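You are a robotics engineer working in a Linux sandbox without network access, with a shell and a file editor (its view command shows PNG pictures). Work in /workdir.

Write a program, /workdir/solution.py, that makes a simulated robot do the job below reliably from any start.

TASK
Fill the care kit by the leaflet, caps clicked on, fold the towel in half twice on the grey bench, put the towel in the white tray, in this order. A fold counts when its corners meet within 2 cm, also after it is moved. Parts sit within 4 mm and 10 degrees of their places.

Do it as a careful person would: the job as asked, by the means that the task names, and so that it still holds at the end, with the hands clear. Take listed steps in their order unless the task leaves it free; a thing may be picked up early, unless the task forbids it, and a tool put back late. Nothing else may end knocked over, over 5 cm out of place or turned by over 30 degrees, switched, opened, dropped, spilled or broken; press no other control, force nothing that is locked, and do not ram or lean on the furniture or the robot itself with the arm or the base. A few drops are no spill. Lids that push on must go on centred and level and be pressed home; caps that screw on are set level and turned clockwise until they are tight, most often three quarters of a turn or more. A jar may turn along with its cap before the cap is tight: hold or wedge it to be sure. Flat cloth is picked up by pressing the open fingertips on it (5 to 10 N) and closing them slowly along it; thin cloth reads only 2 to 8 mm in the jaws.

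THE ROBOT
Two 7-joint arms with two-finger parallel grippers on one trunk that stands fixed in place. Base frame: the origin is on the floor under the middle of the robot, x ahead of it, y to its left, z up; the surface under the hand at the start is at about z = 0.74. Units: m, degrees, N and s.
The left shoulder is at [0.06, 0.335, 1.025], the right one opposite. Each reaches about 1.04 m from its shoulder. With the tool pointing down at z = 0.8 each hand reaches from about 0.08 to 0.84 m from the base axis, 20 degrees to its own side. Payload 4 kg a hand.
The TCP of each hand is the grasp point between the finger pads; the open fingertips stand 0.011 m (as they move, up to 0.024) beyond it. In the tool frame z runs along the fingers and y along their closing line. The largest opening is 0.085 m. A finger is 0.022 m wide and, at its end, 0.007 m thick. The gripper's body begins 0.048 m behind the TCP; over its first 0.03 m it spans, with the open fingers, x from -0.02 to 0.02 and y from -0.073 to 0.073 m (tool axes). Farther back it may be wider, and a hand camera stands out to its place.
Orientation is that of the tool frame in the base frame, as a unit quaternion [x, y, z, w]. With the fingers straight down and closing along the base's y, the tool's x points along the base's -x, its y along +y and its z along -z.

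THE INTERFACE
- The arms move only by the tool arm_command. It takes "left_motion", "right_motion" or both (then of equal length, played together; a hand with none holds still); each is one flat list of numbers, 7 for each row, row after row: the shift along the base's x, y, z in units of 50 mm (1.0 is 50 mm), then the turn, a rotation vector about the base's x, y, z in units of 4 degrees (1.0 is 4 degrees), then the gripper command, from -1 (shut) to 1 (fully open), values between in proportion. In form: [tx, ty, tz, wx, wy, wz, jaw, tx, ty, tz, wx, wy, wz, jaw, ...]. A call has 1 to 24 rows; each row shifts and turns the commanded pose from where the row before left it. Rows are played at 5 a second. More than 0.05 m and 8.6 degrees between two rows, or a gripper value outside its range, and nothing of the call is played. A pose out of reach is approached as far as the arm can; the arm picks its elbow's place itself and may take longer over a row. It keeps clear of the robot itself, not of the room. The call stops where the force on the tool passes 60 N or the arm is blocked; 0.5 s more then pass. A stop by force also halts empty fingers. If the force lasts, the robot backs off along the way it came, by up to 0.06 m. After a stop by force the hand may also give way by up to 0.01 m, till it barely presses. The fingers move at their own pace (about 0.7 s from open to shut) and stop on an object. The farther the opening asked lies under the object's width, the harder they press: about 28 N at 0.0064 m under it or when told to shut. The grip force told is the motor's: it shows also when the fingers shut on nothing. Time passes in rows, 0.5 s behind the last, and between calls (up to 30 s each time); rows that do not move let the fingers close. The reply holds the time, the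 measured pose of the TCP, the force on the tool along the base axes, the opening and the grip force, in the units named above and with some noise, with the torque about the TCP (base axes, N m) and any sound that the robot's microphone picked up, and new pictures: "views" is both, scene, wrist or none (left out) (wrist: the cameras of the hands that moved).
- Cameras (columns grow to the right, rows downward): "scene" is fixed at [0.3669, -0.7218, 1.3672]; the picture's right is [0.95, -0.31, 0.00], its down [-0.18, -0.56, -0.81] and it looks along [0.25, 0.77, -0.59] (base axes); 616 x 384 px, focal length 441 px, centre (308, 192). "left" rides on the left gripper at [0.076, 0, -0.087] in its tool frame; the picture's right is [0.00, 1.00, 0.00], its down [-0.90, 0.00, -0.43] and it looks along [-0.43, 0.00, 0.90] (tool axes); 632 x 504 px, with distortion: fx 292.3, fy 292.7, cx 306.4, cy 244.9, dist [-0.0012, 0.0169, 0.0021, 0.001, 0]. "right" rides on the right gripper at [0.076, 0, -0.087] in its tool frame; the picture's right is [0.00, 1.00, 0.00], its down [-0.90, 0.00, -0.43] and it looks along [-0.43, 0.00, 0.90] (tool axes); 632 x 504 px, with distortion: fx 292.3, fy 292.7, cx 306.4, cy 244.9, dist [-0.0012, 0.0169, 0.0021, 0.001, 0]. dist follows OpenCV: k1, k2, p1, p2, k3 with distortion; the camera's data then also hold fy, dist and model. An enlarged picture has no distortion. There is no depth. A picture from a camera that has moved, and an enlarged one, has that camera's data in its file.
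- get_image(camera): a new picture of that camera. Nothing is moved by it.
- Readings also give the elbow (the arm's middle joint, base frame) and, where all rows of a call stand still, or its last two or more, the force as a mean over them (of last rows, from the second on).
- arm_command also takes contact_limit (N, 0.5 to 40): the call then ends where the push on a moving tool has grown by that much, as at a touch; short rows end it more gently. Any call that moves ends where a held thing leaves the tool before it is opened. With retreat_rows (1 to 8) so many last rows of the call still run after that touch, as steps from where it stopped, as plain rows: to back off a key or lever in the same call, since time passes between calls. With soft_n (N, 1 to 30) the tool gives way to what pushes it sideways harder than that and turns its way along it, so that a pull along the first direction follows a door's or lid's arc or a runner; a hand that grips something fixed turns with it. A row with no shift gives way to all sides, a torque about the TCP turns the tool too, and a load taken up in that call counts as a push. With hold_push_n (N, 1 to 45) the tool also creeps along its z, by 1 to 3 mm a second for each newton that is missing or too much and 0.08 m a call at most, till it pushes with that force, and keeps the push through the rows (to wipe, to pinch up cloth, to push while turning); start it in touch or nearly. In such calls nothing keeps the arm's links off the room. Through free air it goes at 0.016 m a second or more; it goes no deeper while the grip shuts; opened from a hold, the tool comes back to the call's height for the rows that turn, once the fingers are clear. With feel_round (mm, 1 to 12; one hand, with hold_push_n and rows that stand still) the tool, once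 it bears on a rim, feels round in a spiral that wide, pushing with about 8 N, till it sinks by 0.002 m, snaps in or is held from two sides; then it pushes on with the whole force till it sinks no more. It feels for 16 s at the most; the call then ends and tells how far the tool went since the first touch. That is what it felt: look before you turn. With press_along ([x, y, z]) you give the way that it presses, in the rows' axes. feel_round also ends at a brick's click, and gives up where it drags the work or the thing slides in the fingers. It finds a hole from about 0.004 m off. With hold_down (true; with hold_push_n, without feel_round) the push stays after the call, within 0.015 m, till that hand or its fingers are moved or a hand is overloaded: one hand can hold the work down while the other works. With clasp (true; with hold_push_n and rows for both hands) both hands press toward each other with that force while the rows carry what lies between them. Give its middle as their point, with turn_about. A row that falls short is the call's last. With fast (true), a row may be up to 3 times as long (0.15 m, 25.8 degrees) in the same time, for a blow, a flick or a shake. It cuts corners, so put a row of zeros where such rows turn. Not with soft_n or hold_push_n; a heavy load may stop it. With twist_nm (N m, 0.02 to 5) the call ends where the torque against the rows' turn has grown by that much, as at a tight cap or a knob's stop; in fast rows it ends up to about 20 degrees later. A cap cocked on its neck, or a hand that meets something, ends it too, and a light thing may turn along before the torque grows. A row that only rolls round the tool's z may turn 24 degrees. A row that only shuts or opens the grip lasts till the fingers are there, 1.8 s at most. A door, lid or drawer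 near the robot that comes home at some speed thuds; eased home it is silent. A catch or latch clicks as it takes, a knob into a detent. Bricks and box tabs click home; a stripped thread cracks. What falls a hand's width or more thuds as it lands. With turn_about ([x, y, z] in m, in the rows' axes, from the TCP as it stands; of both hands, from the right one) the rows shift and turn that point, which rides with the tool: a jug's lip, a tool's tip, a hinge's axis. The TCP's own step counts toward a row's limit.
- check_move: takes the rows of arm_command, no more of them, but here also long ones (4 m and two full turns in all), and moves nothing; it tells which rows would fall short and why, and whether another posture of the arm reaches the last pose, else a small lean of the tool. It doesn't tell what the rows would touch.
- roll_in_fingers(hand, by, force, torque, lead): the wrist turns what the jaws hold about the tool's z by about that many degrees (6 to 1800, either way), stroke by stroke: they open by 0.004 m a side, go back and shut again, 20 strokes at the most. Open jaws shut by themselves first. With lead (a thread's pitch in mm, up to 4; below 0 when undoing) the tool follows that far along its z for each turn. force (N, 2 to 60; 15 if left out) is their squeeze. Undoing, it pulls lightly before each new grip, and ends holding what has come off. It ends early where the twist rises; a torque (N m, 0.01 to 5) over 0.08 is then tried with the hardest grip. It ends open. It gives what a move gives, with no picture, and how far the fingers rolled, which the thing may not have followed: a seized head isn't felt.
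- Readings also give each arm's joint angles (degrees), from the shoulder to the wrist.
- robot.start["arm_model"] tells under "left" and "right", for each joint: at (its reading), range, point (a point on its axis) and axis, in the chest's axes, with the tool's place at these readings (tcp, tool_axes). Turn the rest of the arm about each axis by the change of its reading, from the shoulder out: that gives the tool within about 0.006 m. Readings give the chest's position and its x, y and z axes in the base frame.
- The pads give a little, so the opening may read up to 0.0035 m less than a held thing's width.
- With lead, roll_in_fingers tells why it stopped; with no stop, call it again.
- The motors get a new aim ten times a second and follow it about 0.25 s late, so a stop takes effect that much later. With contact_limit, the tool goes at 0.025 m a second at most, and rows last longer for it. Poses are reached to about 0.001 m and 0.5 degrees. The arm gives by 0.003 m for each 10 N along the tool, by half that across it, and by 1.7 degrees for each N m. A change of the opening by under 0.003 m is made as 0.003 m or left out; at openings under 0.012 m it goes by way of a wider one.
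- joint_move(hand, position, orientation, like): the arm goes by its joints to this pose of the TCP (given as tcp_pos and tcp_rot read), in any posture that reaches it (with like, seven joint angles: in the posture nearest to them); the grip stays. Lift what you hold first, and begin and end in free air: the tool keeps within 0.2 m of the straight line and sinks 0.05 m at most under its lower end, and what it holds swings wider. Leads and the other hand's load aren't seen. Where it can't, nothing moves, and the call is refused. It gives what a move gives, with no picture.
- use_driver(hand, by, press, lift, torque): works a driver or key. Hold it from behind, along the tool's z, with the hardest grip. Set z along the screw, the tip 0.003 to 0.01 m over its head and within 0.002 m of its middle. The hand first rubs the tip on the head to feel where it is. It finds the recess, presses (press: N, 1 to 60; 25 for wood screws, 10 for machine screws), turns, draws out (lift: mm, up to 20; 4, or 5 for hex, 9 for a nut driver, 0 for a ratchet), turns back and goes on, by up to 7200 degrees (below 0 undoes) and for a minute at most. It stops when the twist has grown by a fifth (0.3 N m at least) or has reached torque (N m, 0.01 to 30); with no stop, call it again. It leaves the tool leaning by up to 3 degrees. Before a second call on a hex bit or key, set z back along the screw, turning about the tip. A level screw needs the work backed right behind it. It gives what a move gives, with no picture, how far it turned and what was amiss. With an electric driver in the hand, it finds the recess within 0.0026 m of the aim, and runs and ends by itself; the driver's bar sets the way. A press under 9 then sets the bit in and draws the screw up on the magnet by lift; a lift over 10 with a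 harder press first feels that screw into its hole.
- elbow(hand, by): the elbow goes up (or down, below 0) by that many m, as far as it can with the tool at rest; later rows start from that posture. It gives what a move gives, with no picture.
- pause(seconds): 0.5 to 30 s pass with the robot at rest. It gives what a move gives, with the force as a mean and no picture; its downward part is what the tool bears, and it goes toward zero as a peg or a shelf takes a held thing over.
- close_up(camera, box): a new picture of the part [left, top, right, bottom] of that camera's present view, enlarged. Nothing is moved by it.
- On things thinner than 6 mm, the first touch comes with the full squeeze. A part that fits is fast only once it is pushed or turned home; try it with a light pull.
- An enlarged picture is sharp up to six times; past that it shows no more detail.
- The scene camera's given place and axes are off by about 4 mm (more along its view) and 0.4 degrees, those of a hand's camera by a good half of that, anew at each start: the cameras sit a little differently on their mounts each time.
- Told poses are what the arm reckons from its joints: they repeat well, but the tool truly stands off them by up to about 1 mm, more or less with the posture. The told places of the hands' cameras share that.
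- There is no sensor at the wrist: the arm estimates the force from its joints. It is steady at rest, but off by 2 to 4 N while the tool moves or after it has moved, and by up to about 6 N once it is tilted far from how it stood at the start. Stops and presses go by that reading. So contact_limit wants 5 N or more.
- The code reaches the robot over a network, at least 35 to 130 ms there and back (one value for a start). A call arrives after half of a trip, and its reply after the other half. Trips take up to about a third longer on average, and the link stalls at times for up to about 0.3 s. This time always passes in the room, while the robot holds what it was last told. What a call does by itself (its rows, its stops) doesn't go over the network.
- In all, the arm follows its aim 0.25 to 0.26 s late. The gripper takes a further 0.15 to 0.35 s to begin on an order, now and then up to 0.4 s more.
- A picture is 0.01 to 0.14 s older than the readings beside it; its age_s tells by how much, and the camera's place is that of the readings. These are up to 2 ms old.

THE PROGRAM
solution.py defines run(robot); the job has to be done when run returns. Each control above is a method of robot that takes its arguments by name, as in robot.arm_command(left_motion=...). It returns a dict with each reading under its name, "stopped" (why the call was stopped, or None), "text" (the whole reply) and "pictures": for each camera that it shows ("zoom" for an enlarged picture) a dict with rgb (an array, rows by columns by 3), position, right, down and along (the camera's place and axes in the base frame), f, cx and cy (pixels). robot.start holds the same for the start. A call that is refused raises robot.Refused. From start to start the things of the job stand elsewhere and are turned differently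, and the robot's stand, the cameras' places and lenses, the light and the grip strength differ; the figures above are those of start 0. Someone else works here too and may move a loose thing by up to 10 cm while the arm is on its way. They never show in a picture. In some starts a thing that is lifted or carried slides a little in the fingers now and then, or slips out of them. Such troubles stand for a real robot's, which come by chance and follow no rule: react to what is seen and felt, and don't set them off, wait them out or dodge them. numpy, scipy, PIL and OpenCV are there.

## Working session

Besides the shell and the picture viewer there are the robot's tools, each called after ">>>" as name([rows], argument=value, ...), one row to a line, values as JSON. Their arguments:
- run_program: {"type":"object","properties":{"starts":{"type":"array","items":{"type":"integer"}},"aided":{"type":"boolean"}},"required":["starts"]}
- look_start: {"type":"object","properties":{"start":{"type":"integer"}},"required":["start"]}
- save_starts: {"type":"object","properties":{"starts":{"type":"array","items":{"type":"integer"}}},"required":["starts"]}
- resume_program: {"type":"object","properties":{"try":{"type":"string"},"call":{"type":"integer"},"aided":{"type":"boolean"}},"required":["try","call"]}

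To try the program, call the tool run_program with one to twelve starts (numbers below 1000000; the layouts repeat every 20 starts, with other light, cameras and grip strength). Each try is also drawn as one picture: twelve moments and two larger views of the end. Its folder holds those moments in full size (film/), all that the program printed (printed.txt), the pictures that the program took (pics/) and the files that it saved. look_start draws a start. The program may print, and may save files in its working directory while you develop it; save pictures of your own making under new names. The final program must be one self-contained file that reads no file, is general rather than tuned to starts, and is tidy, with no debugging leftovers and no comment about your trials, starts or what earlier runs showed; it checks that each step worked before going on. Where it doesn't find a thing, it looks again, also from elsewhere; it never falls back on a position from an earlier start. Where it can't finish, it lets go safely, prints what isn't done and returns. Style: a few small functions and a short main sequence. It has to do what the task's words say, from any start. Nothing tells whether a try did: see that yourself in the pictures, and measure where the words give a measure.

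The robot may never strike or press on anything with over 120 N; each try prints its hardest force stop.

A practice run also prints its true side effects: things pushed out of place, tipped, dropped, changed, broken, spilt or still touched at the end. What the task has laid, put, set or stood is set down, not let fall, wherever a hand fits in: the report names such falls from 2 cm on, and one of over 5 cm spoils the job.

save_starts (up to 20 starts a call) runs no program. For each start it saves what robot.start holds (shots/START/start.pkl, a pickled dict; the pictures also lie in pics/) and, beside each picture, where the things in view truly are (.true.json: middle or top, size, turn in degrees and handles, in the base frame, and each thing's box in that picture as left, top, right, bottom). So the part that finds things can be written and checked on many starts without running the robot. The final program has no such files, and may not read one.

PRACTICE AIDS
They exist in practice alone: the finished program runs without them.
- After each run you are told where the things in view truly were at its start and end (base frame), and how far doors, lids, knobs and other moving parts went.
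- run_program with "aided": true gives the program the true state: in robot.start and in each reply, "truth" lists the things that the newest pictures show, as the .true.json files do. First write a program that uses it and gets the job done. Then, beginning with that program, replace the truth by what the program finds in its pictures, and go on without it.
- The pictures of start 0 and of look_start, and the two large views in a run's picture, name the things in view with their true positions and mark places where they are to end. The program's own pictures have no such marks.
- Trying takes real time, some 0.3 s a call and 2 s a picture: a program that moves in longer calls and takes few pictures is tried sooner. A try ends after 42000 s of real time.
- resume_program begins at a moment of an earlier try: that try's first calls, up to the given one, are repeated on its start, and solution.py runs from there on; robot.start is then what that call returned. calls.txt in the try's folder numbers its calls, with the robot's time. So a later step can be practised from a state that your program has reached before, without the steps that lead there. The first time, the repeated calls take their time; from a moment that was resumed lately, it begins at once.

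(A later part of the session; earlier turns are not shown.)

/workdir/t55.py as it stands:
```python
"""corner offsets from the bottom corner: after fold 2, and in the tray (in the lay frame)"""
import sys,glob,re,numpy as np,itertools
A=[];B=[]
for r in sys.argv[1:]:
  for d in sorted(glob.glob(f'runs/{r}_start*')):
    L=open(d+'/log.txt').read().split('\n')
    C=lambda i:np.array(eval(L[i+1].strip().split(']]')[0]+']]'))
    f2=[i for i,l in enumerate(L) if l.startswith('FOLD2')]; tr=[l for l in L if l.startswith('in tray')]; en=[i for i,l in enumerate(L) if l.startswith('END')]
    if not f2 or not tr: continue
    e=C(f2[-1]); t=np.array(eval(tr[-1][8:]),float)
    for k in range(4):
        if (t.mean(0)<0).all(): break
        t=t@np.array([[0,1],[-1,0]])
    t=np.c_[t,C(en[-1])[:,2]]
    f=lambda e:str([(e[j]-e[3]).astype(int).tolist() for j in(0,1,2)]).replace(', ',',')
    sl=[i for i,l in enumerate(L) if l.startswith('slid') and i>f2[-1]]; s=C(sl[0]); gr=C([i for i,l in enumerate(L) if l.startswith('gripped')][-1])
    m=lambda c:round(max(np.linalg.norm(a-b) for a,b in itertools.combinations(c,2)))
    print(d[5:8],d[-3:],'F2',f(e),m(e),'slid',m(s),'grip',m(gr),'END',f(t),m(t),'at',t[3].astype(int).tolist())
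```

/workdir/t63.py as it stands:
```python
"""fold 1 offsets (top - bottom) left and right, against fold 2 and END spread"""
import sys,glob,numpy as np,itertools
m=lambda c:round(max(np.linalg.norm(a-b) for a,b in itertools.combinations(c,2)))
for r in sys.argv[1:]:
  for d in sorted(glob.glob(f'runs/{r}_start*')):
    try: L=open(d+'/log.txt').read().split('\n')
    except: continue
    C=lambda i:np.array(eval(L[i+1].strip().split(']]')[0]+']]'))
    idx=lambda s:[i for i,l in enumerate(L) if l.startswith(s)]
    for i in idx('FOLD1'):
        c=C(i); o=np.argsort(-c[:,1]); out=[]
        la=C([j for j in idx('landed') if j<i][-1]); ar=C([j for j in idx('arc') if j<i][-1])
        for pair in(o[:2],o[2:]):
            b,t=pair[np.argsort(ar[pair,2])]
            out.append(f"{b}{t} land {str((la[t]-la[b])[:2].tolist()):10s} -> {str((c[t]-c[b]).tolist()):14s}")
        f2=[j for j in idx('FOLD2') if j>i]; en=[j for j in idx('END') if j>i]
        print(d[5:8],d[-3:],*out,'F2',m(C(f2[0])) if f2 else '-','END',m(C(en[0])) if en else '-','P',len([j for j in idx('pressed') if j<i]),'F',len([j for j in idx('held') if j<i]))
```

>>> run_program(starts=[403,443,463,503,426,435,436,421,430,422,431,434], aided=true)

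```text
start 403: the program ran to its end; ended at 423 s after 183 calls; force stops 0; side effects: none; picture: runs/085_start403/film.png
truly, at the start (base frame, m): white tray middle [0.532, -0.418, 0.751], turned -14.0 degrees; lens mist bottle middle [0.591, -0.428, 0.781], turned -14.0 degrees; black dust blower middle [0.48, -0.403, 0.79], turned -14.0 degrees; anti-fog dropper middle [0.46, -0.46, 0.774], turned -14.0 degrees; seal grease pot middle [0.518, -0.474, 0.761], turned -14.0 degrees; purple lens brush middle [0.577, -0.488, 0.773], turned -14.0 degrees; yellow swab tube middle [0.54, -0.416, 0.775], turned -14.0 degrees; blue mist cap middle [0.441, -0.513, 0.756], turned -14.0 degrees; green dropper cap middle [0.571, -0.545, 0.754], turned -14.0 degrees; orange grease lid middle [0.487, -0.524, 0.749], turned -14.0 degrees; purple brush cap middle [0.532, -0.535, 0.757], turned -14.0 degrees; towel middle [0.608, 0.063, 0.767], its own corners [[0.701, 0.018, 0.741], [0.673, 0.116, 0.741], [0.528, 0.081, 0.741], [0.565, -0.004, 0.741]], 29% lying open; grey bench top [0.748, -0.336, 0.74], turned 90.0 degrees; white tray top [0.519, -0.471, 0.744], turned -14.0 degrees
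truly, at the end (base frame, m): white tray middle [0.532, -0.418, 0.751], turned -14.0 degrees; lens mist bottle middle [0.591, -0.428, 0.781], turned -14.0 degrees; black dust blower middle [0.48, -0.403, 0.79], turned -14.0 degrees; anti-fog dropper middle [0.46, -0.46, 0.774], turned -14.0 degrees; seal grease pot middle [0.518, -0.474, 0.761], turned -14.0 degrees; purple lens brush middle [0.577, -0.488, 0.773], turned -14.0 degrees; yellow swab tube middle [0.54, -0.416, 0.775], turned -14.0 degrees; blue mist cap middle [0.441, -0.513, 0.756], turned -14.0 degrees; green dropper cap middle [0.571, -0.545, 0.754], turned -14.0 degrees; orange grease lid middle [0.487, -0.524, 0.749], turned -14.0 degrees; purple brush cap middle [0.532, -0.535, 0.757], turned -14.0 degrees; towel middle [0.581, 0.034, 0.746], its own corners [[0.517, 0.113, 0.743], [0.516, 0.103, 0.753], [0.521, 0.11, 0.751], [0.519, 0.107, 0.741]], 27% lying open; grey bench top [0.748, -0.336, 0.74], turned 90.0 degrees; white tray top [0.519, -0.471, 0.744], turned -14.0 degrees; care kit leaflet middle [0.872, -0.231, 0.873], turned -77.0 degrees

start 443: the program ran to its end; ended at 316 s after 141 calls; force stops 0; side effects: none; picture: runs/085_start443/film.png
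truly, at the start (base frame, m): white tray middle [0.532, -0.418, 0.751], turned -14.0 degrees; lens mist bottle middle [0.591, -0.428, 0.781], turned -14.0 degrees; black dust blower middle [0.48, -0.403, 0.79], turned -14.0 degrees; anti-fog dropper middle [0.46, -0.46, 0.774], turned -14.0 degrees; seal grease pot middle [0.518, -0.474, 0.761], turned -14.0 degrees; purple lens brush middle [0.577, -0.488, 0.773], turned -14.0 degrees; yellow swab tube middle [0.54, -0.416, 0.775], turned -14.0 degrees; blue mist cap middle [0.441, -0.513, 0.756], turned -14.0 degrees; green dropper cap middle [0.571, -0.545, 0.754], turned -14.0 degrees; orange grease lid middle [0.487, -0.524, 0.749], turned -14.0 degrees; purple brush cap middle [0.532, -0.535, 0.757], turned -14.0 degrees; towel middle [0.608, 0.063, 0.767], its own corners [[0.701, 0.018, 0.741], [0.673, 0.116, 0.741], [0.528, 0.081, 0.741], [0.565, -0.004, 0.741]], 29% lying open; grey bench top [0.748, -0.336, 0.74], turned 90.0 degrees; white tray top [0.519, -0.471, 0.744], turned -14.0 degrees
truly, at the end (base frame, m): white tray middle [0.532, -0.418, 0.751], turned -14.0 degrees; lens mist bottle middle [0.591, -0.428, 0.781], turned -14.0 degrees; black dust blower middle [0.48, -0.403, 0.79], turned -14.0 degrees; anti-fog dropper middle [0.46, -0.46, 0.774], turned -14.0 degrees; seal grease pot middle [0.518, -0.474, 0.761], turned -14.0 degrees; purple lens brush middle [0.577, -0.488, 0.773], turned -14.0 degrees; yellow swab tube middle [0.54, -0.416, 0.775], turned -14.0 degrees; blue mist cap middle [0.441, -0.513, 0.756], turned -14.0 degrees; green dropper cap middle [0.571, -0.545, 0.754], turned -14.0 degrees; orange grease lid middle [0.487, -0.524, 0.749], turned -14.0 degrees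; purple brush cap middle [0.532, -0.535, 0.757], turned -14.0 degrees; towel middle [0.545, 0.14, 0.742], its own corners [[0.398, -0.017, 0.741], [0.688, 0.004, 0.75], [0.689, 0.286, 0.742], [0.393, 0.275, 0.741]], 98% lying open; grey bench top [0.748, -0.336, 0.74], turned 90.0 degrees; white tray top [0.519, -0.471, 0.744], turned -14.0 degrees; care kit leaflet middle [0.872, -0.231, 0.873], turned -77.0 degrees

start 463: the program ran to its end; ended at 350 s after 157 calls; force stops 0; side effects: none; picture: runs/085_start463/film.png
truly, at the start (base frame, m): white tray middle [0.532, -0.418, 0.751], turned -14.0 degrees; lens mist bottle middle [0.591, -0.428, 0.781], turned -14.0 degrees; black dust blower middle [0.48, -0.403, 0.79], turned -14.0 degrees; anti-fog dropper middle [0.46, -0.46, 0.774], turned -14.0 degrees; seal grease pot middle [0.518, -0.474, 0.761], turned -14.0 degrees; purple lens brush middle [0.577, -0.489, 0.773], turned -14.0 degrees; yellow swab tube middle [0.54, -0.416, 0.775], turned -14.0 degrees; blue mist cap middle [0.441, -0.513, 0.756], turned -14.0 degrees; green dropper cap middle [0.571, -0.545, 0.754], turned -14.0 degrees; orange grease lid middle [0.487, -0.524, 0.749], turned -14.0 degrees; purple brush cap middle [0.532, -0.535, 0.757], turned -14.0 degrees; towel middle [0.608, 0.062, 0.767], its own corners [[0.701, 0.018, 0.741], [0.673, 0.116, 0.741], [0.528, 0.081, 0.741], [0.565, -0.004, 0.741]], 29% lying open; grey bench top [0.748, -0.336, 0.74], turned 90.0 degrees; white tray top [0.519, -0.471, 0.744], turned -14.0 degrees
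truly, at the end (base frame, m): white tray middle [0.532, -0.418, 0.751], turned -14.0 degrees; lens mist bottle middle [0.591, -0.428, 0.781], turned -14.0 degrees; black dust blower middle [0.48, -0.403, 0.79], turned -14.0 degrees; anti-fog dropper middle [0.46, -0.46, 0.774], turned -14.0 degrees; seal grease pot middle [0.518, -0.474, 0.761], turned -14.0 degrees; purple lens brush middle [0.577, -0.489, 0.773], turned -14.0 degrees; yellow swab tube middle [0.54, -0.416, 0.775], turned -14.0 degrees; blue mist cap middle [0.441, -0.513, 0.756], turned -14.0 degrees; green dropper cap middle [0.571, -0.545, 0.754], turned -14.0 degrees; orange grease lid middle [0.487, -0.524, 0.749], turned -14.0 degrees; purple brush cap middle [0.532, -0.535, 0.757], turned -14.0 degrees; towel middle [0.587, 0.033, 0.747], its own corners [[0.514, 0.101, 0.747], [0.545, 0.076, 0.743], [0.522, 0.101, 0.748], [0.515, 0.103, 0.741]], 26% lying open; grey bench top [0.748, -0.336, 0.74], turned 90.0 degrees; white tray top [0.519, -0.471, 0.744], turned -14.0 degrees; care kit leaflet middle [0.871, -0.231, 0.873], turned -77.0 degrees

start 503: the program ran to its end; ended at 366 s after 157 calls; force stops 0; side effects: none; picture: runs/085_start503/film.png
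truly, at the start (base frame, m): white tray middle [0.532, -0.418, 0.751], turned -14.0 degrees; lens mist bottle middle [0.591, -0.428, 0.781], turned -14.0 degrees; black dust blower middle [0.48, -0.403, 0.79], turned -14.0 degrees; anti-fog dropper middle [0.46, -0.46, 0.774], turned -14.0 degrees; seal grease pot middle [0.518, -0.474, 0.761], turned -14.0 degrees; purple lens brush middle [0.577, -0.488, 0.773], turned -14.0 degrees; yellow swab tube middle [0.54, -0.416, 0.775], turned -14.0 degrees; blue mist cap middle [0.441, -0.513, 0.756], turned -14.0 degrees; green dropper cap middle [0.571, -0.545, 0.754], turned -14.0 degrees; orange grease lid middle [0.487, -0.524, 0.749], turned -14.0 degrees; purple brush cap middle [0.532, -0.535, 0.757], turned -14.0 degrees; towel middle [0.608, 0.063, 0.767], its own corners [[0.701, 0.018, 0.741], [0.673, 0.116, 0.741], [0.528, 0.081, 0.741], [0.565, -0.004, 0.741]], 29% lying open; grey bench top [0.748, -0.336, 0.74], turned 90.0 degrees; white tray top [0.519, -0.471, 0.744], turned -14.0 degrees
truly, at the end (base frame, m): white tray middle [0.532, -0.418, 0.751], turned -14.0 degrees; lens mist bottle middle [0.591, -0.428, 0.781], turned -14.0 degrees; black dust blower middle [0.48, -0.403, 0.79], turned -14.0 degrees; anti-fog dropper middle [0.46, -0.46, 0.774], turned -14.0 degrees; seal grease pot middle [0.518, -0.474, 0.761], turned -14.0 degrees; purple lens brush middle [0.577, -0.488, 0.773], turned -14.0 degrees; yellow swab tube middle [0.54, -0.416, 0.775], turned -14.0 degrees; blue mist cap middle [0.441, -0.513, 0.756], turned -14.0 degrees; green dropper cap middle [0.571, -0.545, 0.754], turned -14.0 degrees; orange grease lid middle [0.487, -0.524, 0.749], turned -14.0 degrees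; purple brush cap middle [0.532, -0.535, 0.757], turned -14.0 degrees; towel middle [0.582, 0.033, 0.746], its own corners [[0.514, 0.108, 0.744], [0.543, 0.077, 0.743], [0.521, 0.109, 0.744], [0.515, 0.106, 0.741]], 26% lying open; grey bench top [0.748, -0.336, 0.74], turned 90.0 degrees; white tray top [0.519, -0.471, 0.744], turned -14.0 degrees; care kit leaflet middle [0.872, -0.231, 0.873], turned -77.0 degrees

start 426: the program ran to its end; ended at 312 s after 131 calls; force stops 0; side effects: none; picture: runs/085_start426/film.png
truly, at the start (base frame, m): white tray middle [0.565, -0.218, 0.751], turned -14.0 degrees; lens mist bottle middle [0.624, -0.229, 0.781], turned -14.0 degrees; black dust blower middle [0.513, -0.203, 0.79], turned -14.0 degrees; anti-fog dropper middle [0.493, -0.259, 0.774], turned -14.0 degrees; seal grease pot middle [0.551, -0.274, 0.761], turned -14.0 degrees; purple lens brush middle [0.609, -0.289, 0.773], turned -14.0 degrees; yellow swab tube middle [0.573, -0.216, 0.775], turned -14.0 degrees; blue mist cap middle [0.473, -0.312, 0.756], turned -14.0 degrees; green dropper cap middle [0.603, -0.345, 0.754], turned -14.0 degrees; orange grease lid middle [0.518, -0.324, 0.749], turned -14.0 degrees; purple brush cap middle [0.564, -0.335, 0.757], turned -14.0 degrees; towel middle [0.511, 0.222, 0.769], its own corners [[0.609, 0.171, 0.744], [0.583, 0.27, 0.741], [0.433, 0.236, 0.742], [0.469, 0.169, 0.741]], 29% lying open; grey bench top [0.748, -0.186, 0.74], turned 90.0 degrees; white tray top [0.551, -0.271, 0.744], turned -14.0 degrees
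truly, at the end (base frame, m): white tray middle [0.565, -0.218, 0.751], turned -14.0 degrees; lens mist bottle middle [0.624, -0.229, 0.781], turned -14.0 degrees; black dust blower middle [0.513, -0.203, 0.79], turned -14.0 degrees; anti-fog dropper middle [0.493, -0.259, 0.774], turned -14.0 degrees; seal grease pot middle [0.551, -0.274, 0.761], turned -14.0 degrees; purple lens brush middle [0.609, -0.289, 0.773], turned -14.0 degrees; yellow swab tube middle [0.573, -0.216, 0.775], turned -14.0 degrees; blue mist cap middle [0.473, -0.312, 0.756], turned -14.0 degrees; green dropper cap middle [0.603, -0.345, 0.754], turned -14.0 degrees; orange grease lid middle [0.518, -0.324, 0.749], turned -14.0 degrees; purple brush cap middle [0.564, -0.335, 0.757], turned -14.0 degrees; towel middle [0.539, 0.301, 0.743], its own corners [[0.395, 0.454, 0.746], [0.601, 0.439, 0.752], [0.625, 0.152, 0.748], [0.415, 0.179, 0.752]], 85% lying open; grey bench top [0.748, -0.186, 0.74], turned 90.0 degrees; white tray top [0.551, -0.271, 0.744], turned -14.0 degrees

start 435: the program ran to its end; ended at 334 s after 134 calls; force stops 0; side effects: none; picture: runs/085_start435/film.png
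truly, at the start (base frame, m): white tray middle [0.511, -0.341, 0.751], turned -175.0 degrees; lens mist bottle middle [0.452, -0.35, 0.781], turned -175.0 degrees; black dust blower middle [0.565, -0.338, 0.79], turned -175.0 degrees; anti-fog dropper middle [0.566, -0.278, 0.774], turned -175.0 degrees; seal grease pot middle [0.506, -0.283, 0.761], turned -175.0 degrees; purple lens brush middle [0.447, -0.288, 0.773], turned -175.0 degrees; yellow swab tube middle [0.504, -0.345, 0.775], turned -175.0 degrees; blue mist cap middle [0.568, -0.222, 0.756], turned -175.0 degrees; green dropper cap middle [0.434, -0.233, 0.754], turned -175.0 degrees; orange grease lid middle [0.521, -0.226, 0.749], turned -175.0 degrees; purple brush cap middle [0.474, -0.229, 0.757], turned -175.0 degrees; towel middle [0.483, 0.056, 0.769], its own corners [[0.567, -0.013, 0.741], [0.558, 0.096, 0.741], [0.41, 0.082, 0.742], [0.431, 0.009, 0.741]], 29% lying open; grey bench top [0.648, -0.336, 0.74], turned 90.0 degrees; white tray top [0.507, -0.286, 0.744], turned -175.0 degrees; care kit leaflet middle [0.773, -0.239, 0.873], turned -85.0 degrees
truly, at the end (base frame, m): white tray middle [0.511, -0.341, 0.751], turned -175.0 degrees; lens mist bottle middle [0.452, -0.35, 0.781], turned -175.0 degrees; black dust blower middle [0.565, -0.338, 0.79], turned -175.0 degrees; anti-fog dropper middle [0.566, -0.278, 0.774], turned -175.0 degrees; seal grease pot middle [0.506, -0.283, 0.761], turned -175.0 degrees; purple lens brush middle [0.447, -0.288, 0.773], turned -175.0 degrees; yellow swab tube middle [0.504, -0.345, 0.775], turned -175.0 degrees; blue mist cap middle [0.568, -0.222, 0.756], turned -175.0 degrees; green dropper cap middle [0.434, -0.233, 0.754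], turned -175.0 degrees; orange grease lid middle [0.521, -0.226, 0.749], turned -175.0 degrees; purple brush cap middle [0.474, -0.229, 0.757], turned -175.0 degrees; towel middle [0.521, 0.114, 0.743], its own corners [[0.418, -0.067, 0.742], [0.642, -0.012, 0.746], [0.638, 0.274, 0.747], [0.359, 0.22, 0.741]], 87% lying open; grey bench top [0.648, -0.336, 0.74], turned 90.0 degrees; white tray top [0.507, -0.286, 0.744], turned -175.0 degrees; care kit leaflet middle [0.774, -0.239, 0.873], turned -85.0 degrees

start 436: the program ran to its end; ended at 355 s after 156 calls; force stops 0; side effects: none; picture: runs/085_start436/film.png
truly, at the start (base frame, m): white tray middle [0.538, -0.286, 0.751], turned -148.0 degrees; lens mist bottle middle [0.49, -0.321, 0.781], turned -148.0 degrees; black dust blower middle [0.585, -0.259, 0.79], turned -148.0 degrees; anti-fog dropper middle [0.559, -0.205, 0.774], turned -148.0 degrees; seal grease pot middle [0.508, -0.237, 0.761], turned -148.0 degrees; purple lens brush middle [0.457, -0.269, 0.773], turned -148.0 degrees; yellow swab tube middle [0.535, -0.293, 0.775], turned -148.0 degrees; blue mist cap middle [0.534, -0.154, 0.756], turned -148.0 degrees; green dropper cap middle [0.42, -0.225, 0.754], turned -148.0 degrees; orange grease lid middle [0.494, -0.179, 0.749], turned -148.0 degrees; purple brush cap middle [0.454, -0.204, 0.757], turned -148.0 degrees; towel middle [0.635, 0.043, 0.769], its own corners [[0.728, -0.009, 0.744], [0.707, 0.091, 0.741], [0.554, 0.055, 0.742], [0.591, -0.024, 0.741]], 28% lying open; grey bench top [0.748, -0.336, 0.74], turned 90.0 degrees; white tray top [0.509, -0.239, 0.744], turned -148.0 degrees
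truly, at the end (base frame, m): white tray middle [0.538, -0.286, 0.751], turned -148.0 degrees; lens mist bottle middle [0.49, -0.321, 0.781], turned -148.0 degrees; black dust blower middle [0.585, -0.259, 0.79], turned -148.0 degrees; anti-fog dropper middle [0.559, -0.205, 0.774], turned -148.0 degrees; seal grease pot middle [0.508, -0.237, 0.761], turned -148.0 degrees; purple lens brush middle [0.457, -0.269, 0.773], turned -148.0 degrees; yellow swab tube middle [0.535, -0.293, 0.775], turned -148.0 degrees; blue mist cap middle [0.534, -0.154, 0.756], turned -148.0 degrees; green dropper cap middle [0.42, -0.225, 0.754], turned -148.0 degrees; orange grease lid middle [0.494, -0.179, 0.749], turned -148.0 degrees; purple brush cap middle [0.454, -0.204, 0.757], turned -148.0 degrees; towel middle [0.583, 0.033, 0.746], its own corners [[0.51, 0.107, 0.745], [0.512, 0.103, 0.751], [0.515, 0.1, 0.749], [0.511, 0.1, 0.741]], 27% lying open; grey bench top [0.748, -0.336, 0.74], turned 90.0 degrees; white tray top [0.509, -0.239, 0.744], turned -148.0 degrees; care kit leaflet middle [0.868, -0.2, 0.873], turned -90.0 degrees

start 421: the program ran to its end; ended at 376 s after 160 calls; force stops 0; side effects: none; picture: runs/085_start421/film.png
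truly, at the start (base frame, m): white tray middle [0.536, -0.372, 0.751], turned 1.0 degrees; lens mist bottle middle [0.596, -0.367, 0.781], turned 1.0 degrees; black dust blower middle [0.482, -0.37, 0.79], turned 1.0 degrees; anti-fog dropper middle [0.477, -0.43, 0.774], turned 1.0 degrees; seal grease pot middle [0.537, -0.43, 0.761], turned 1.0 degrees; purple lens brush middle [0.597, -0.429, 0.773], turned 1.0 degrees; yellow swab tube middle [0.543, -0.368, 0.775], turned 1.0 degrees; blue mist cap middle [0.471, -0.486, 0.756], turned 1.0 degrees; green dropper cap middle [0.605, -0.485, 0.754], turned 1.0 degrees; orange grease lid middle [0.518, -0.486, 0.749], turned 1.0 degrees; purple brush cap middle [0.565, -0.486, 0.757], turned 1.0 degrees; towel middle [0.494, 0.056, 0.768], its own corners [[0.596, 0.022, 0.742], [0.56, 0.118, 0.741], [0.413, 0.06, 0.742], [0.461, -0.016, 0.741]], 29% lying open; grey bench top [0.648, -0.286, 0.74], turned 90.0 degrees; white tray top [0.537, -0.427, 0.744], turned 1.0 degrees; care kit leaflet middle [0.772, -0.202, 0.873], turned -91.0 degrees
truly, at the end (base frame, m): white tray middle [0.536, -0.372, 0.751], turned 1.0 degrees; green dropper cap middle [0.605, -0.485, 0.754], turned 1.0 degrees; towel middle [0.487, 0.079, 0.746], its own corners [[0.411, 0.151, 0.748], [0.418, 0.149, 0.751], [0.418, 0.144, 0.752], [0.419, 0.15, 0.741]], 27% lying open; grey bench top [0.648, -0.286, 0.74], turned 90.0 degrees; care kit leaflet middle [0.772, -0.202, 0.873], turned -91.0 degrees

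start 430: the program ran to its end; ended at 386 s after 162 calls; force stops 0; side effects: none; picture: runs/085_start430/film.png
truly, at the start (base frame, m): white tray middle [0.36, -0.478, 0.751], turned 17.0 degrees; lens mist bottle middle [0.416, -0.457, 0.781], turned 17.0 degrees; black dust blower middle [0.308, -0.492, 0.79], turned 17.0 degrees; anti-fog dropper middle [0.32, -0.551, 0.774], turned 17.0 degrees; seal grease pot middle [0.377, -0.533, 0.761], turned 17.0 degrees; purple lens brush middle [0.434, -0.516, 0.773], turned 17.0 degrees; yellow swab tube middle [0.366, -0.472, 0.775], turned 17.0 degrees; blue mist cap middle [0.33, -0.606, 0.756], turned 17.0 degrees; green dropper cap middle [0.458, -0.567, 0.754], turned 17.0 degrees; orange grease lid middle [0.375, -0.593, 0.749], turned 17.0 degrees; purple brush cap middle [0.42, -0.579, 0.757], turned 17.0 degrees; towel middle [0.396, -0.045, 0.769], its own corners [[0.502, -0.066, 0.744], [0.443, 0.029, 0.741], [0.315, -0.055, 0.741], [0.375, -0.122, 0.741]], 28% lying open; grey bench top [0.598, -0.386, 0.74], turned 90.0 degrees; white tray top [0.376, -0.531, 0.744], turned 17.0 degrees; care kit leaflet middle [0.721, -0.254, 0.873], turned -98.0 degrees
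truly, at the end (base frame, m): white tray middle [0.36, -0.478, 0.751], turned 17.0 degrees; lens mist bottle middle [0.416, -0.457, 0.781], turned 17.0 degrees; black dust blower middle [0.308, -0.492, 0.79], turned 17.0 degrees; anti-fog dropper middle [0.32, -0.551, 0.774], turned 17.0 degrees; seal grease pot middle [0.377, -0.533, 0.761], turned 17.0 degrees; purple lens brush middle [0.434, -0.516, 0.773], turned 17.0 degrees; yellow swab tube middle [0.366, -0.472, 0.775], turned 17.0 degrees; blue mist cap middle [0.33, -0.606, 0.756], turned 17.0 degrees; green dropper cap middle [0.458, -0.567, 0.754], turned 17.0 degrees; orange grease lid middle [0.375, -0.593, 0.749], turned 17.0 degrees; purple brush cap middle [0.42, -0.579, 0.757], turned 17.0 degrees; towel middle [0.433, -0.033, 0.746], its own corners [[0.36, -0.1, 0.746], [0.363, -0.1, 0.747], [0.358, -0.098, 0.746], [0.362, -0.106, 0.741]], 26% lying open; grey bench top [0.598, -0.386, 0.74], turned 90.0 degrees; white tray top [0.376, -0.531, 0.744], turned 17.0 degrees; care kit leaflet middle [0.721, -0.254, 0.873], turned -98.0 degrees

start 422: the program ran to its end; ended at 374 s after 161 calls; force stops 0; side effects: none; picture: runs/085_start422/film.png
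truly, at the start (base frame, m): white tray middle [0.555, -0.326, 0.751], turned 172.0 degrees; lens mist bottle middle [0.495, -0.322, 0.781], turned 172.0 degrees; black dust blower middle [0.608, -0.335, 0.79], turned 172.0 degrees; anti-fog dropper middle [0.622, -0.276, 0.774], turned 172.0 degrees; seal grease pot middle [0.562, -0.268, 0.761], turned 172.0 degrees; purple lens brush middle [0.503, -0.26, 0.773], turned 172.0 degrees; yellow swab tube middle [0.547, -0.329, 0.775], turned 172.0 degrees; blue mist cap middle [0.635, -0.222, 0.756], turned 172.0 degrees; green dropper cap middle [0.503, -0.204, 0.754], turned 172.0 degrees; orange grease lid middle [0.589, -0.215, 0.749], turned 172.0 degrees; purple brush cap middle [0.542, -0.209, 0.757], turned 172.0 degrees; towel middle [0.534, 0.06, 0.769], its own corners [[0.62, -0.006, 0.744], [0.615, 0.102, 0.741], [0.46, 0.092, 0.742], [0.479, 0.002, 0.741]], 28% lying open; grey bench top [0.698, -0.336, 0.74], turned 90.0 degrees; white tray top [0.562, -0.271, 0.744], turned 172.0 degrees; care kit leaflet middle [0.823, -0.237, 0.873], turned -90.0 degrees
truly, at the end (base frame, m): white tray middle [0.555, -0.326, 0.751], turned 172.0 degrees; lens mist bottle middle [0.495, -0.322, 0.781], turned 172.0 degrees; black dust blower middle [0.608, -0.335, 0.79], turned 172.0 degrees; anti-fog dropper middle [0.622, -0.276, 0.774], turned 172.0 degrees; seal grease pot middle [0.562, -0.268, 0.761], turned 172.0 degrees; purple lens brush middle [0.503, -0.26, 0.773], turned 172.0 degrees; yellow swab tube middle [0.547, -0.329, 0.775], turned 172.0 degrees; blue mist cap middle [0.635, -0.222, 0.756], turned 172.0 degrees; green dropper cap middle [0.503, -0.204, 0.754], turned 172.0 degrees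; orange grease lid middle [0.589, -0.215, 0.749], turned 172.0 degrees; purple brush cap middle [0.542, -0.209, 0.757], turned 172.0 degrees; towel middle [0.539, 0.034, 0.744], its own corners [[0.47, 0.114, 0.741], [0.462, 0.103, 0.752], [0.478, 0.103, 0.747], [0.462, 0.097, 0.741]], 26% lying open; grey bench top [0.698, -0.336, 0.74], turned 90.0 degrees; white tray top [0.562, -0.271, 0.744], turned 172.0 degrees; care kit leaflet middle [0.823, -0.237, 0.873], turned -90.0 degrees

start 431: the program ran to its end; ended at 382 s after 162 calls; force stops 0; side effects: none; picture: runs/085_start431/film.png
truly, at the start (base frame, m): white tray middle [0.417, -0.382, 0.751], turned 165.0 degrees; lens mist bottle middle [0.358, -0.371, 0.781], turned 165.0 degrees; black dust blower middle [0.469, -0.398, 0.79], turned 165.0 degrees; anti-fog dropper middle [0.49, -0.342, 0.774], turned 165.0 degrees; seal grease pot middle [0.432, -0.326, 0.761], turned 165.0 degrees; purple lens brush middle [0.374, -0.311, 0.773], turned 165.0 degrees; yellow swab tube middle [0.409, -0.384, 0.775], turned 165.0 degrees; blue mist cap middle [0.51, -0.289, 0.756], turned 165.0 degrees; green dropper cap middle [0.381, -0.255, 0.754], turned 165.0 degrees; orange grease lid middle [0.465, -0.277, 0.749], turned 165.0 degrees; purple brush cap middle [0.42, -0.265, 0.757], turned 165.0 degrees; towel middle [0.366, 0.024, 0.766], its own corners [[0.445, -0.044, 0.741], [0.458, 0.054, 0.741], [0.29, 0.058, 0.741], [0.308, -0.03, 0.741]], 28% lying open; grey bench top [0.598, -0.386, 0.74], turned 90.0 degrees; white tray top [0.431, -0.329, 0.744], turned 165.0 degrees; care kit leaflet middle [0.726, -0.322, 0.873], turned -86.0 degrees
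truly, at the end (base frame, m): white tray middle [0.417, -0.382, 0.751], turned 165.0 degrees; lens mist bottle middle [0.358, -0.371, 0.781], turned 165.0 degrees; black dust blower middle [0.469, -0.398, 0.79], turned 165.0 degrees; anti-fog dropper middle [0.49, -0.342, 0.774], turned 165.0 degrees; seal grease pot middle [0.432, -0.326, 0.761], turned 165.0 degrees; purple lens brush middle [0.374, -0.311, 0.773], turned 165.0 degrees; yellow swab tube middle [0.409, -0.384, 0.775], turned 165.0 degrees; blue mist cap middle [0.51, -0.289, 0.756], turned 165.0 degrees; green dropper cap middle [0.381, -0.255, 0.754], turned 165.0 degrees; orange grease lid middle [0.465, -0.277, 0.749], turned 165.0 degrees; purple brush cap middle [0.42, -0.265, 0.757], turned 165.0 degrees; towel middle [0.43, -0.03, 0.747], its own corners [[0.355, -0.103, 0.748], [0.36, -0.102, 0.748], [0.362, -0.097, 0.749], [0.359, -0.102, 0.741]], 26% lying open; grey bench top [0.598, -0.386, 0.74], turned 90.0 degrees; white tray top [0.431, -0.329, 0.744], turned 165.0 degrees

start 434: the program ran to its end; ended at 374 s after 159 calls; force stops 0; side effects: none; picture: runs/085_start434/film.png
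truly, at the start (base frame, m): white tray middle [0.515, -0.288, 0.751], turned 178.0 degrees; lens mist bottle middle [0.455, -0.29, 0.781], turned 178.0 degrees; black dust blower middle [0.569, -0.291, 0.79], turned 178.0 degrees; anti-fog dropper middle [0.577, -0.232, 0.774], turned 178.0 degrees; seal grease pot middle [0.517, -0.23, 0.761], turned 178.0 degrees; purple lens brush middle [0.457, -0.228, 0.773], turned 178.0 degrees; yellow swab tube middle [0.508, -0.292, 0.775], turned 178.0 degrees; blue mist cap middle [0.584, -0.176, 0.756], turned 178.0 degrees; green dropper cap middle [0.45, -0.172, 0.754], turned 178.0 degrees; orange grease lid middle [0.537, -0.174, 0.749], turned 178.0 degrees; purple brush cap middle [0.49, -0.173, 0.757], turned 178.0 degrees; towel middle [0.496, 0.072, 0.771], its own corners [[0.602, 0.046, 0.741], [0.551, 0.141, 0.741], [0.421, 0.068, 0.742], [0.473, 0.018, 0.741]], 29% lying open; grey bench top [0.698, -0.286, 0.74], turned 90.0 degrees; white tray top [0.517, -0.233, 0.744], turned 178.0 degrees; care kit leaflet middle [0.827, -0.171, 0.873], turned -87.0 degrees
truly, at the end (base frame, m): white tray middle [0.515, -0.288, 0.751], turned 178.0 degrees; lens mist bottle middle [0.455, -0.29, 0.781], turned 178.0 degrees; black dust blower middle [0.569, -0.291, 0.79], turned 178.0 degrees; anti-fog dropper middle [0.577, -0.232, 0.774], turned 178.0 degrees; seal grease pot middle [0.517, -0.23, 0.761], turned 178.0 degrees; purple lens brush middle [0.457, -0.228, 0.773], turned 178.0 degrees; yellow swab tube middle [0.508, -0.292, 0.775], turned 178.0 degrees; blue mist cap middle [0.584, -0.176, 0.756], turned 178.0 degrees; green dropper cap middle [0.45, -0.172, 0.754], turned 178.0 degrees;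 orange grease lid middle [0.537, -0.174, 0.749], turned 178.0 degrees; purple brush cap middle [0.49, -0.173, 0.757], turned 178.0 degrees; towel middle [0.533, 0.084, 0.745], its own corners [[0.461, 0.151, 0.747], [0.478, 0.138, 0.747], [0.465, 0.158, 0.745], [0.459, 0.154, 0.741]], 27% lying open; grey bench top [0.698, -0.286, 0.74], turned 90.0 degrees; white tray top [0.517, -0.233, 0.744], turned 178.0 degrees; care kit leaflet middle [0.827, -0.171, 0.873], turned -87.0 degrees
```

```bash
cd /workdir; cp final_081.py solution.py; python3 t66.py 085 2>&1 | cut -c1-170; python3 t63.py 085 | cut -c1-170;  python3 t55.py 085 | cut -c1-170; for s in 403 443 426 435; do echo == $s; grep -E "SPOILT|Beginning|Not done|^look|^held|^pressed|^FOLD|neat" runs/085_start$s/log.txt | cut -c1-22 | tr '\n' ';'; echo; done
```

```text
 1 085 421 w3.7,8.8 pinch-c1 -18,21   lifted c1 8,-40,-28    | 49 c0 2,-6,8       | 10 P1F2 F1 -6,-9,-3 F2 -7,3,1  [[-23,0,-19]]w2.0
 2 085 422 w6.4,2.8 pinch-c1 -9,16    lifted c1 18,-35,-7    | 40 c0 8,2,-13      | 15 P1F2 F1 0,11,-2 F2 -1,-13,7  [[-19,1,-24]]w2.1
 3 085 403 w2.8,3.7 pinch-c1 5,19     lifted c1 21,-18,-11   | 30 c0 -1,-3,10     | 10 P1F2 F1 7,-6,2 F2 7,2,-4  [[-15,-9,-15]]w1.6
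 3 085 443 w2.8,5.3 pinch-c1 6,18     lifted c1 19,-10,-16   | 27 c0 1,2,11       | 11 P2F2  [[-28,-1,-22]]w1.5
 3 085 463 w2.3,2.8 pinch-c1 8,13     lifted c1 19,-8,-18    | 27 c0 -4,15,-1     | 16 P1F2 F1 22,-25,25 F2 22,22,-4  [[-4,10,1]]w2.1
 3 085 503 w2.7,4.2 pinch-c1 5,18     lifted c1 20,-11,-15   | 27 c0 -2,-3,12     | 13 P1F2 F1 35,-31,17 F2 27,23,1  [[-1,14,7]]w1.9
 6 085 426 w3.6,9.6 pinch-c1 -13,29   lifted c1 12,-33,-9    | 36 c0 -3,4,7       |  9 P3F2  [[-18,14,-26]]w1.6
10 085 430 w3.5,3.3 pinch-c1 -5,11    lifted c1 11,-32,-21   | 40 c0 0,6,10       | 12 P1F2 F1 8,1,1 F2 5,0,1  [[-14,0,-21]]w2.0
11 085 431 w2.7,3.7 pinch-c1 -17,5    lifted c1 13,-26,-54   | 61 c0 0,3,9        |  9 P1F2 F1 -3,-4,1 F2 -3,-1,-1  [[-24,1,-23]]w1.7
14 085 434 w3.2,3.6 pinch-c1 -10,17   lifted c1 21,-12,7     | 25 c0 0,-12,6      | 13 P1F2 F1 12,-17,2 F2 19,16,1  [[-10,0,-1]]w2.0
15 085 435 w3.6,7.6 pinch-c1 -6,22    lifted c1 8,-37,-3     | 38 c0 3,-9,-10     | 14 P2F2  [[-28,-2,-22]]w1.5
16 085 436 w3.3,2.3 pinch-c1 -9,26    lifted c1 1,-39,-9     | 40 c0 4,7,8        | 11 P1F2 F1 7,1,2 F2 -4,2,1  [[-18,0,-22]]w2.0
085 403 21 land [10, -6]   -> [7, -6, 2]     30 land [9, 18]    -> [-3, 5, 10]    F2 18 END 14 P 1 F 2
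085 421 21 land [0, -8]    -> [-6, -9, -3]   30 land [12, 3]    -> [2, -4, 15]    F2 17 END 13 P 1 F 2
085 422 21 land [8, 8]     -> [0, 11, -2]    30 land [7, 11]    -> [-9, 10, 3]    F2 22 END 19 P 1 F 2
085 430 21 land [15, -2]   -> [8, 1, 1]      30 land [13, 5]    -> [0, 1, 10]     F2 10 END 10 P 1 F 2
085 431 21 land [4, -8]    -> [-3, -4, 1]    30 land [17, 14]   -> [3, 0, 10]     F2 13 END 10 P 1 F 2
085 434 21 land [17, -21]  -> [12, -17, 2]   30 land [14, 12]   -> [7, 3, 9]      F2 25 END 26 P 1 F 2
085 436 21 land [11, -4]   -> [7, 1, 2]      30 land [1, 12]    -> [-6, 3, 8]     F2 15 END 10 P 1 F 2
085 463 21 land [25, -32]  -> [22, -25, 25]  30 land [12, 14]   -> [6, 1, 8]      F2 31 END 40 P 1 F 2
085 503 21 land [32, -35]  -> [35, -31, 17]  30 land [19, 14]   -> [8, 3, 6]      F2 35 END 42 P 1 F 2
085 403 F2 [[-7,2,6],[8,-5,12],[1,-7,16]] 18 slid 16 grip 22 END [[-6,-2,2],[4,-3,12],[-3,2,10]] 14 at [-83, -69, 1]
085 421 F2 [[-3,-9,3],[-1,-9,11],[6,-12,10]] 17 slid 15 grip 19 END [[-1,-8,7],[1,-1,10],[6,-1,11]] 13 at [-75, -70, 1]
085 422 F2 [[-15,6,1],[-5,-9,13],[-4,4,6]] 22 slid 21 grip 24 END [[-17,8,0],[-6,0,11],[-6,16,6]] 19 at [-72, -76, 1]
085 430 F2 [[-4,0,3],[4,-6,5],[-1,-6,4]] 10 slid 8 grip 13 END [[-2,6,5],[1,6,6],[-4,8,5]] 10 at [-78, -80, 1]
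085 431 F2 [[-1,-3,7],[1,-8,9],[4,-7,10]] 13 slid 12 grip 15 END [[-4,-1,7],[1,0,7],[3,5,8]] 10 at [-79, -77, 1]
085 434 F2 [[5,0,6],[16,13,8],[-3,-3,7]] 25 slid 25 grip 26 END [[3,2,6],[16,19,6],[-4,6,4]] 26 at [-80, -80, 1]
085 436 F2 [[-7,1,3],[-3,-2,15],[1,-4,14]] 15 slid 11 grip 20 END [[-7,-1,4],[-3,1,10],[0,4,8]] 10 at [-75, -78, 1]
085 463 F2 [[0,0,6],[24,20,3],[2,-2,7]] 31 slid 35 grip 36 END [[2,-1,6],[27,30,2],[2,7,7]] 40 at [-80, -74, 1]
085 503 F2 [[-1,0,2],[27,21,3],[0,-2,2]] 35 slid 37 grip 37 END [[-2,-1,3],[29,28,2],[-3,6,3]] 42 at [-82, -74, 1]
== 403
look area 0.0229 t25.1;pressed    t34.1 real3;look area 0.0611 t63.6;held       t123.3 real;look area 0.0849 t148.;held       t205.5 real;FOLD1      t236.5 real;   neat [154.0, 306.0];FOLD2      t344.1 real;   neat [158.0, 161.0];   neat [159.0, 162.0];
== 443
look area 0.0228 t24.2;pressed    t32.9 real3;look area 0.0697 t63.4;held       t120.9 real;look area 0.0844 t145.;Beginning anew: the to;look area 0.0742 t201.;pressed    t208.8 real;look area 0.0815 t236.;held       t291.4 real;look area 0.0848 t315.;Not done: fold the tow;
== 426
look area 0.0226 t22.8;pressed    t31.1 real3;look area 0.0623 t60.3;pressed    t69.6 real1;look area 0.0621 t98.4;held       t154.5 real;look area 0.0624 t179.;pressed    t189.9 real;look area 0.0834 t219.;held       t274.6 real;look area 0.0732 t312.;Not done: fold the tow;
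== 435
look area 0.0222 t23.1;pressed    t31.4 real3;look area 0.0610 t63.0;pressed    t72.1 real1;look area 0.0607 t102.;held       t160.7 real;look area 0.0844 t190.;held       t285.8 real;Beginning anew: the co;look area 0.0745 t334.;Not done: fold the tow;
```

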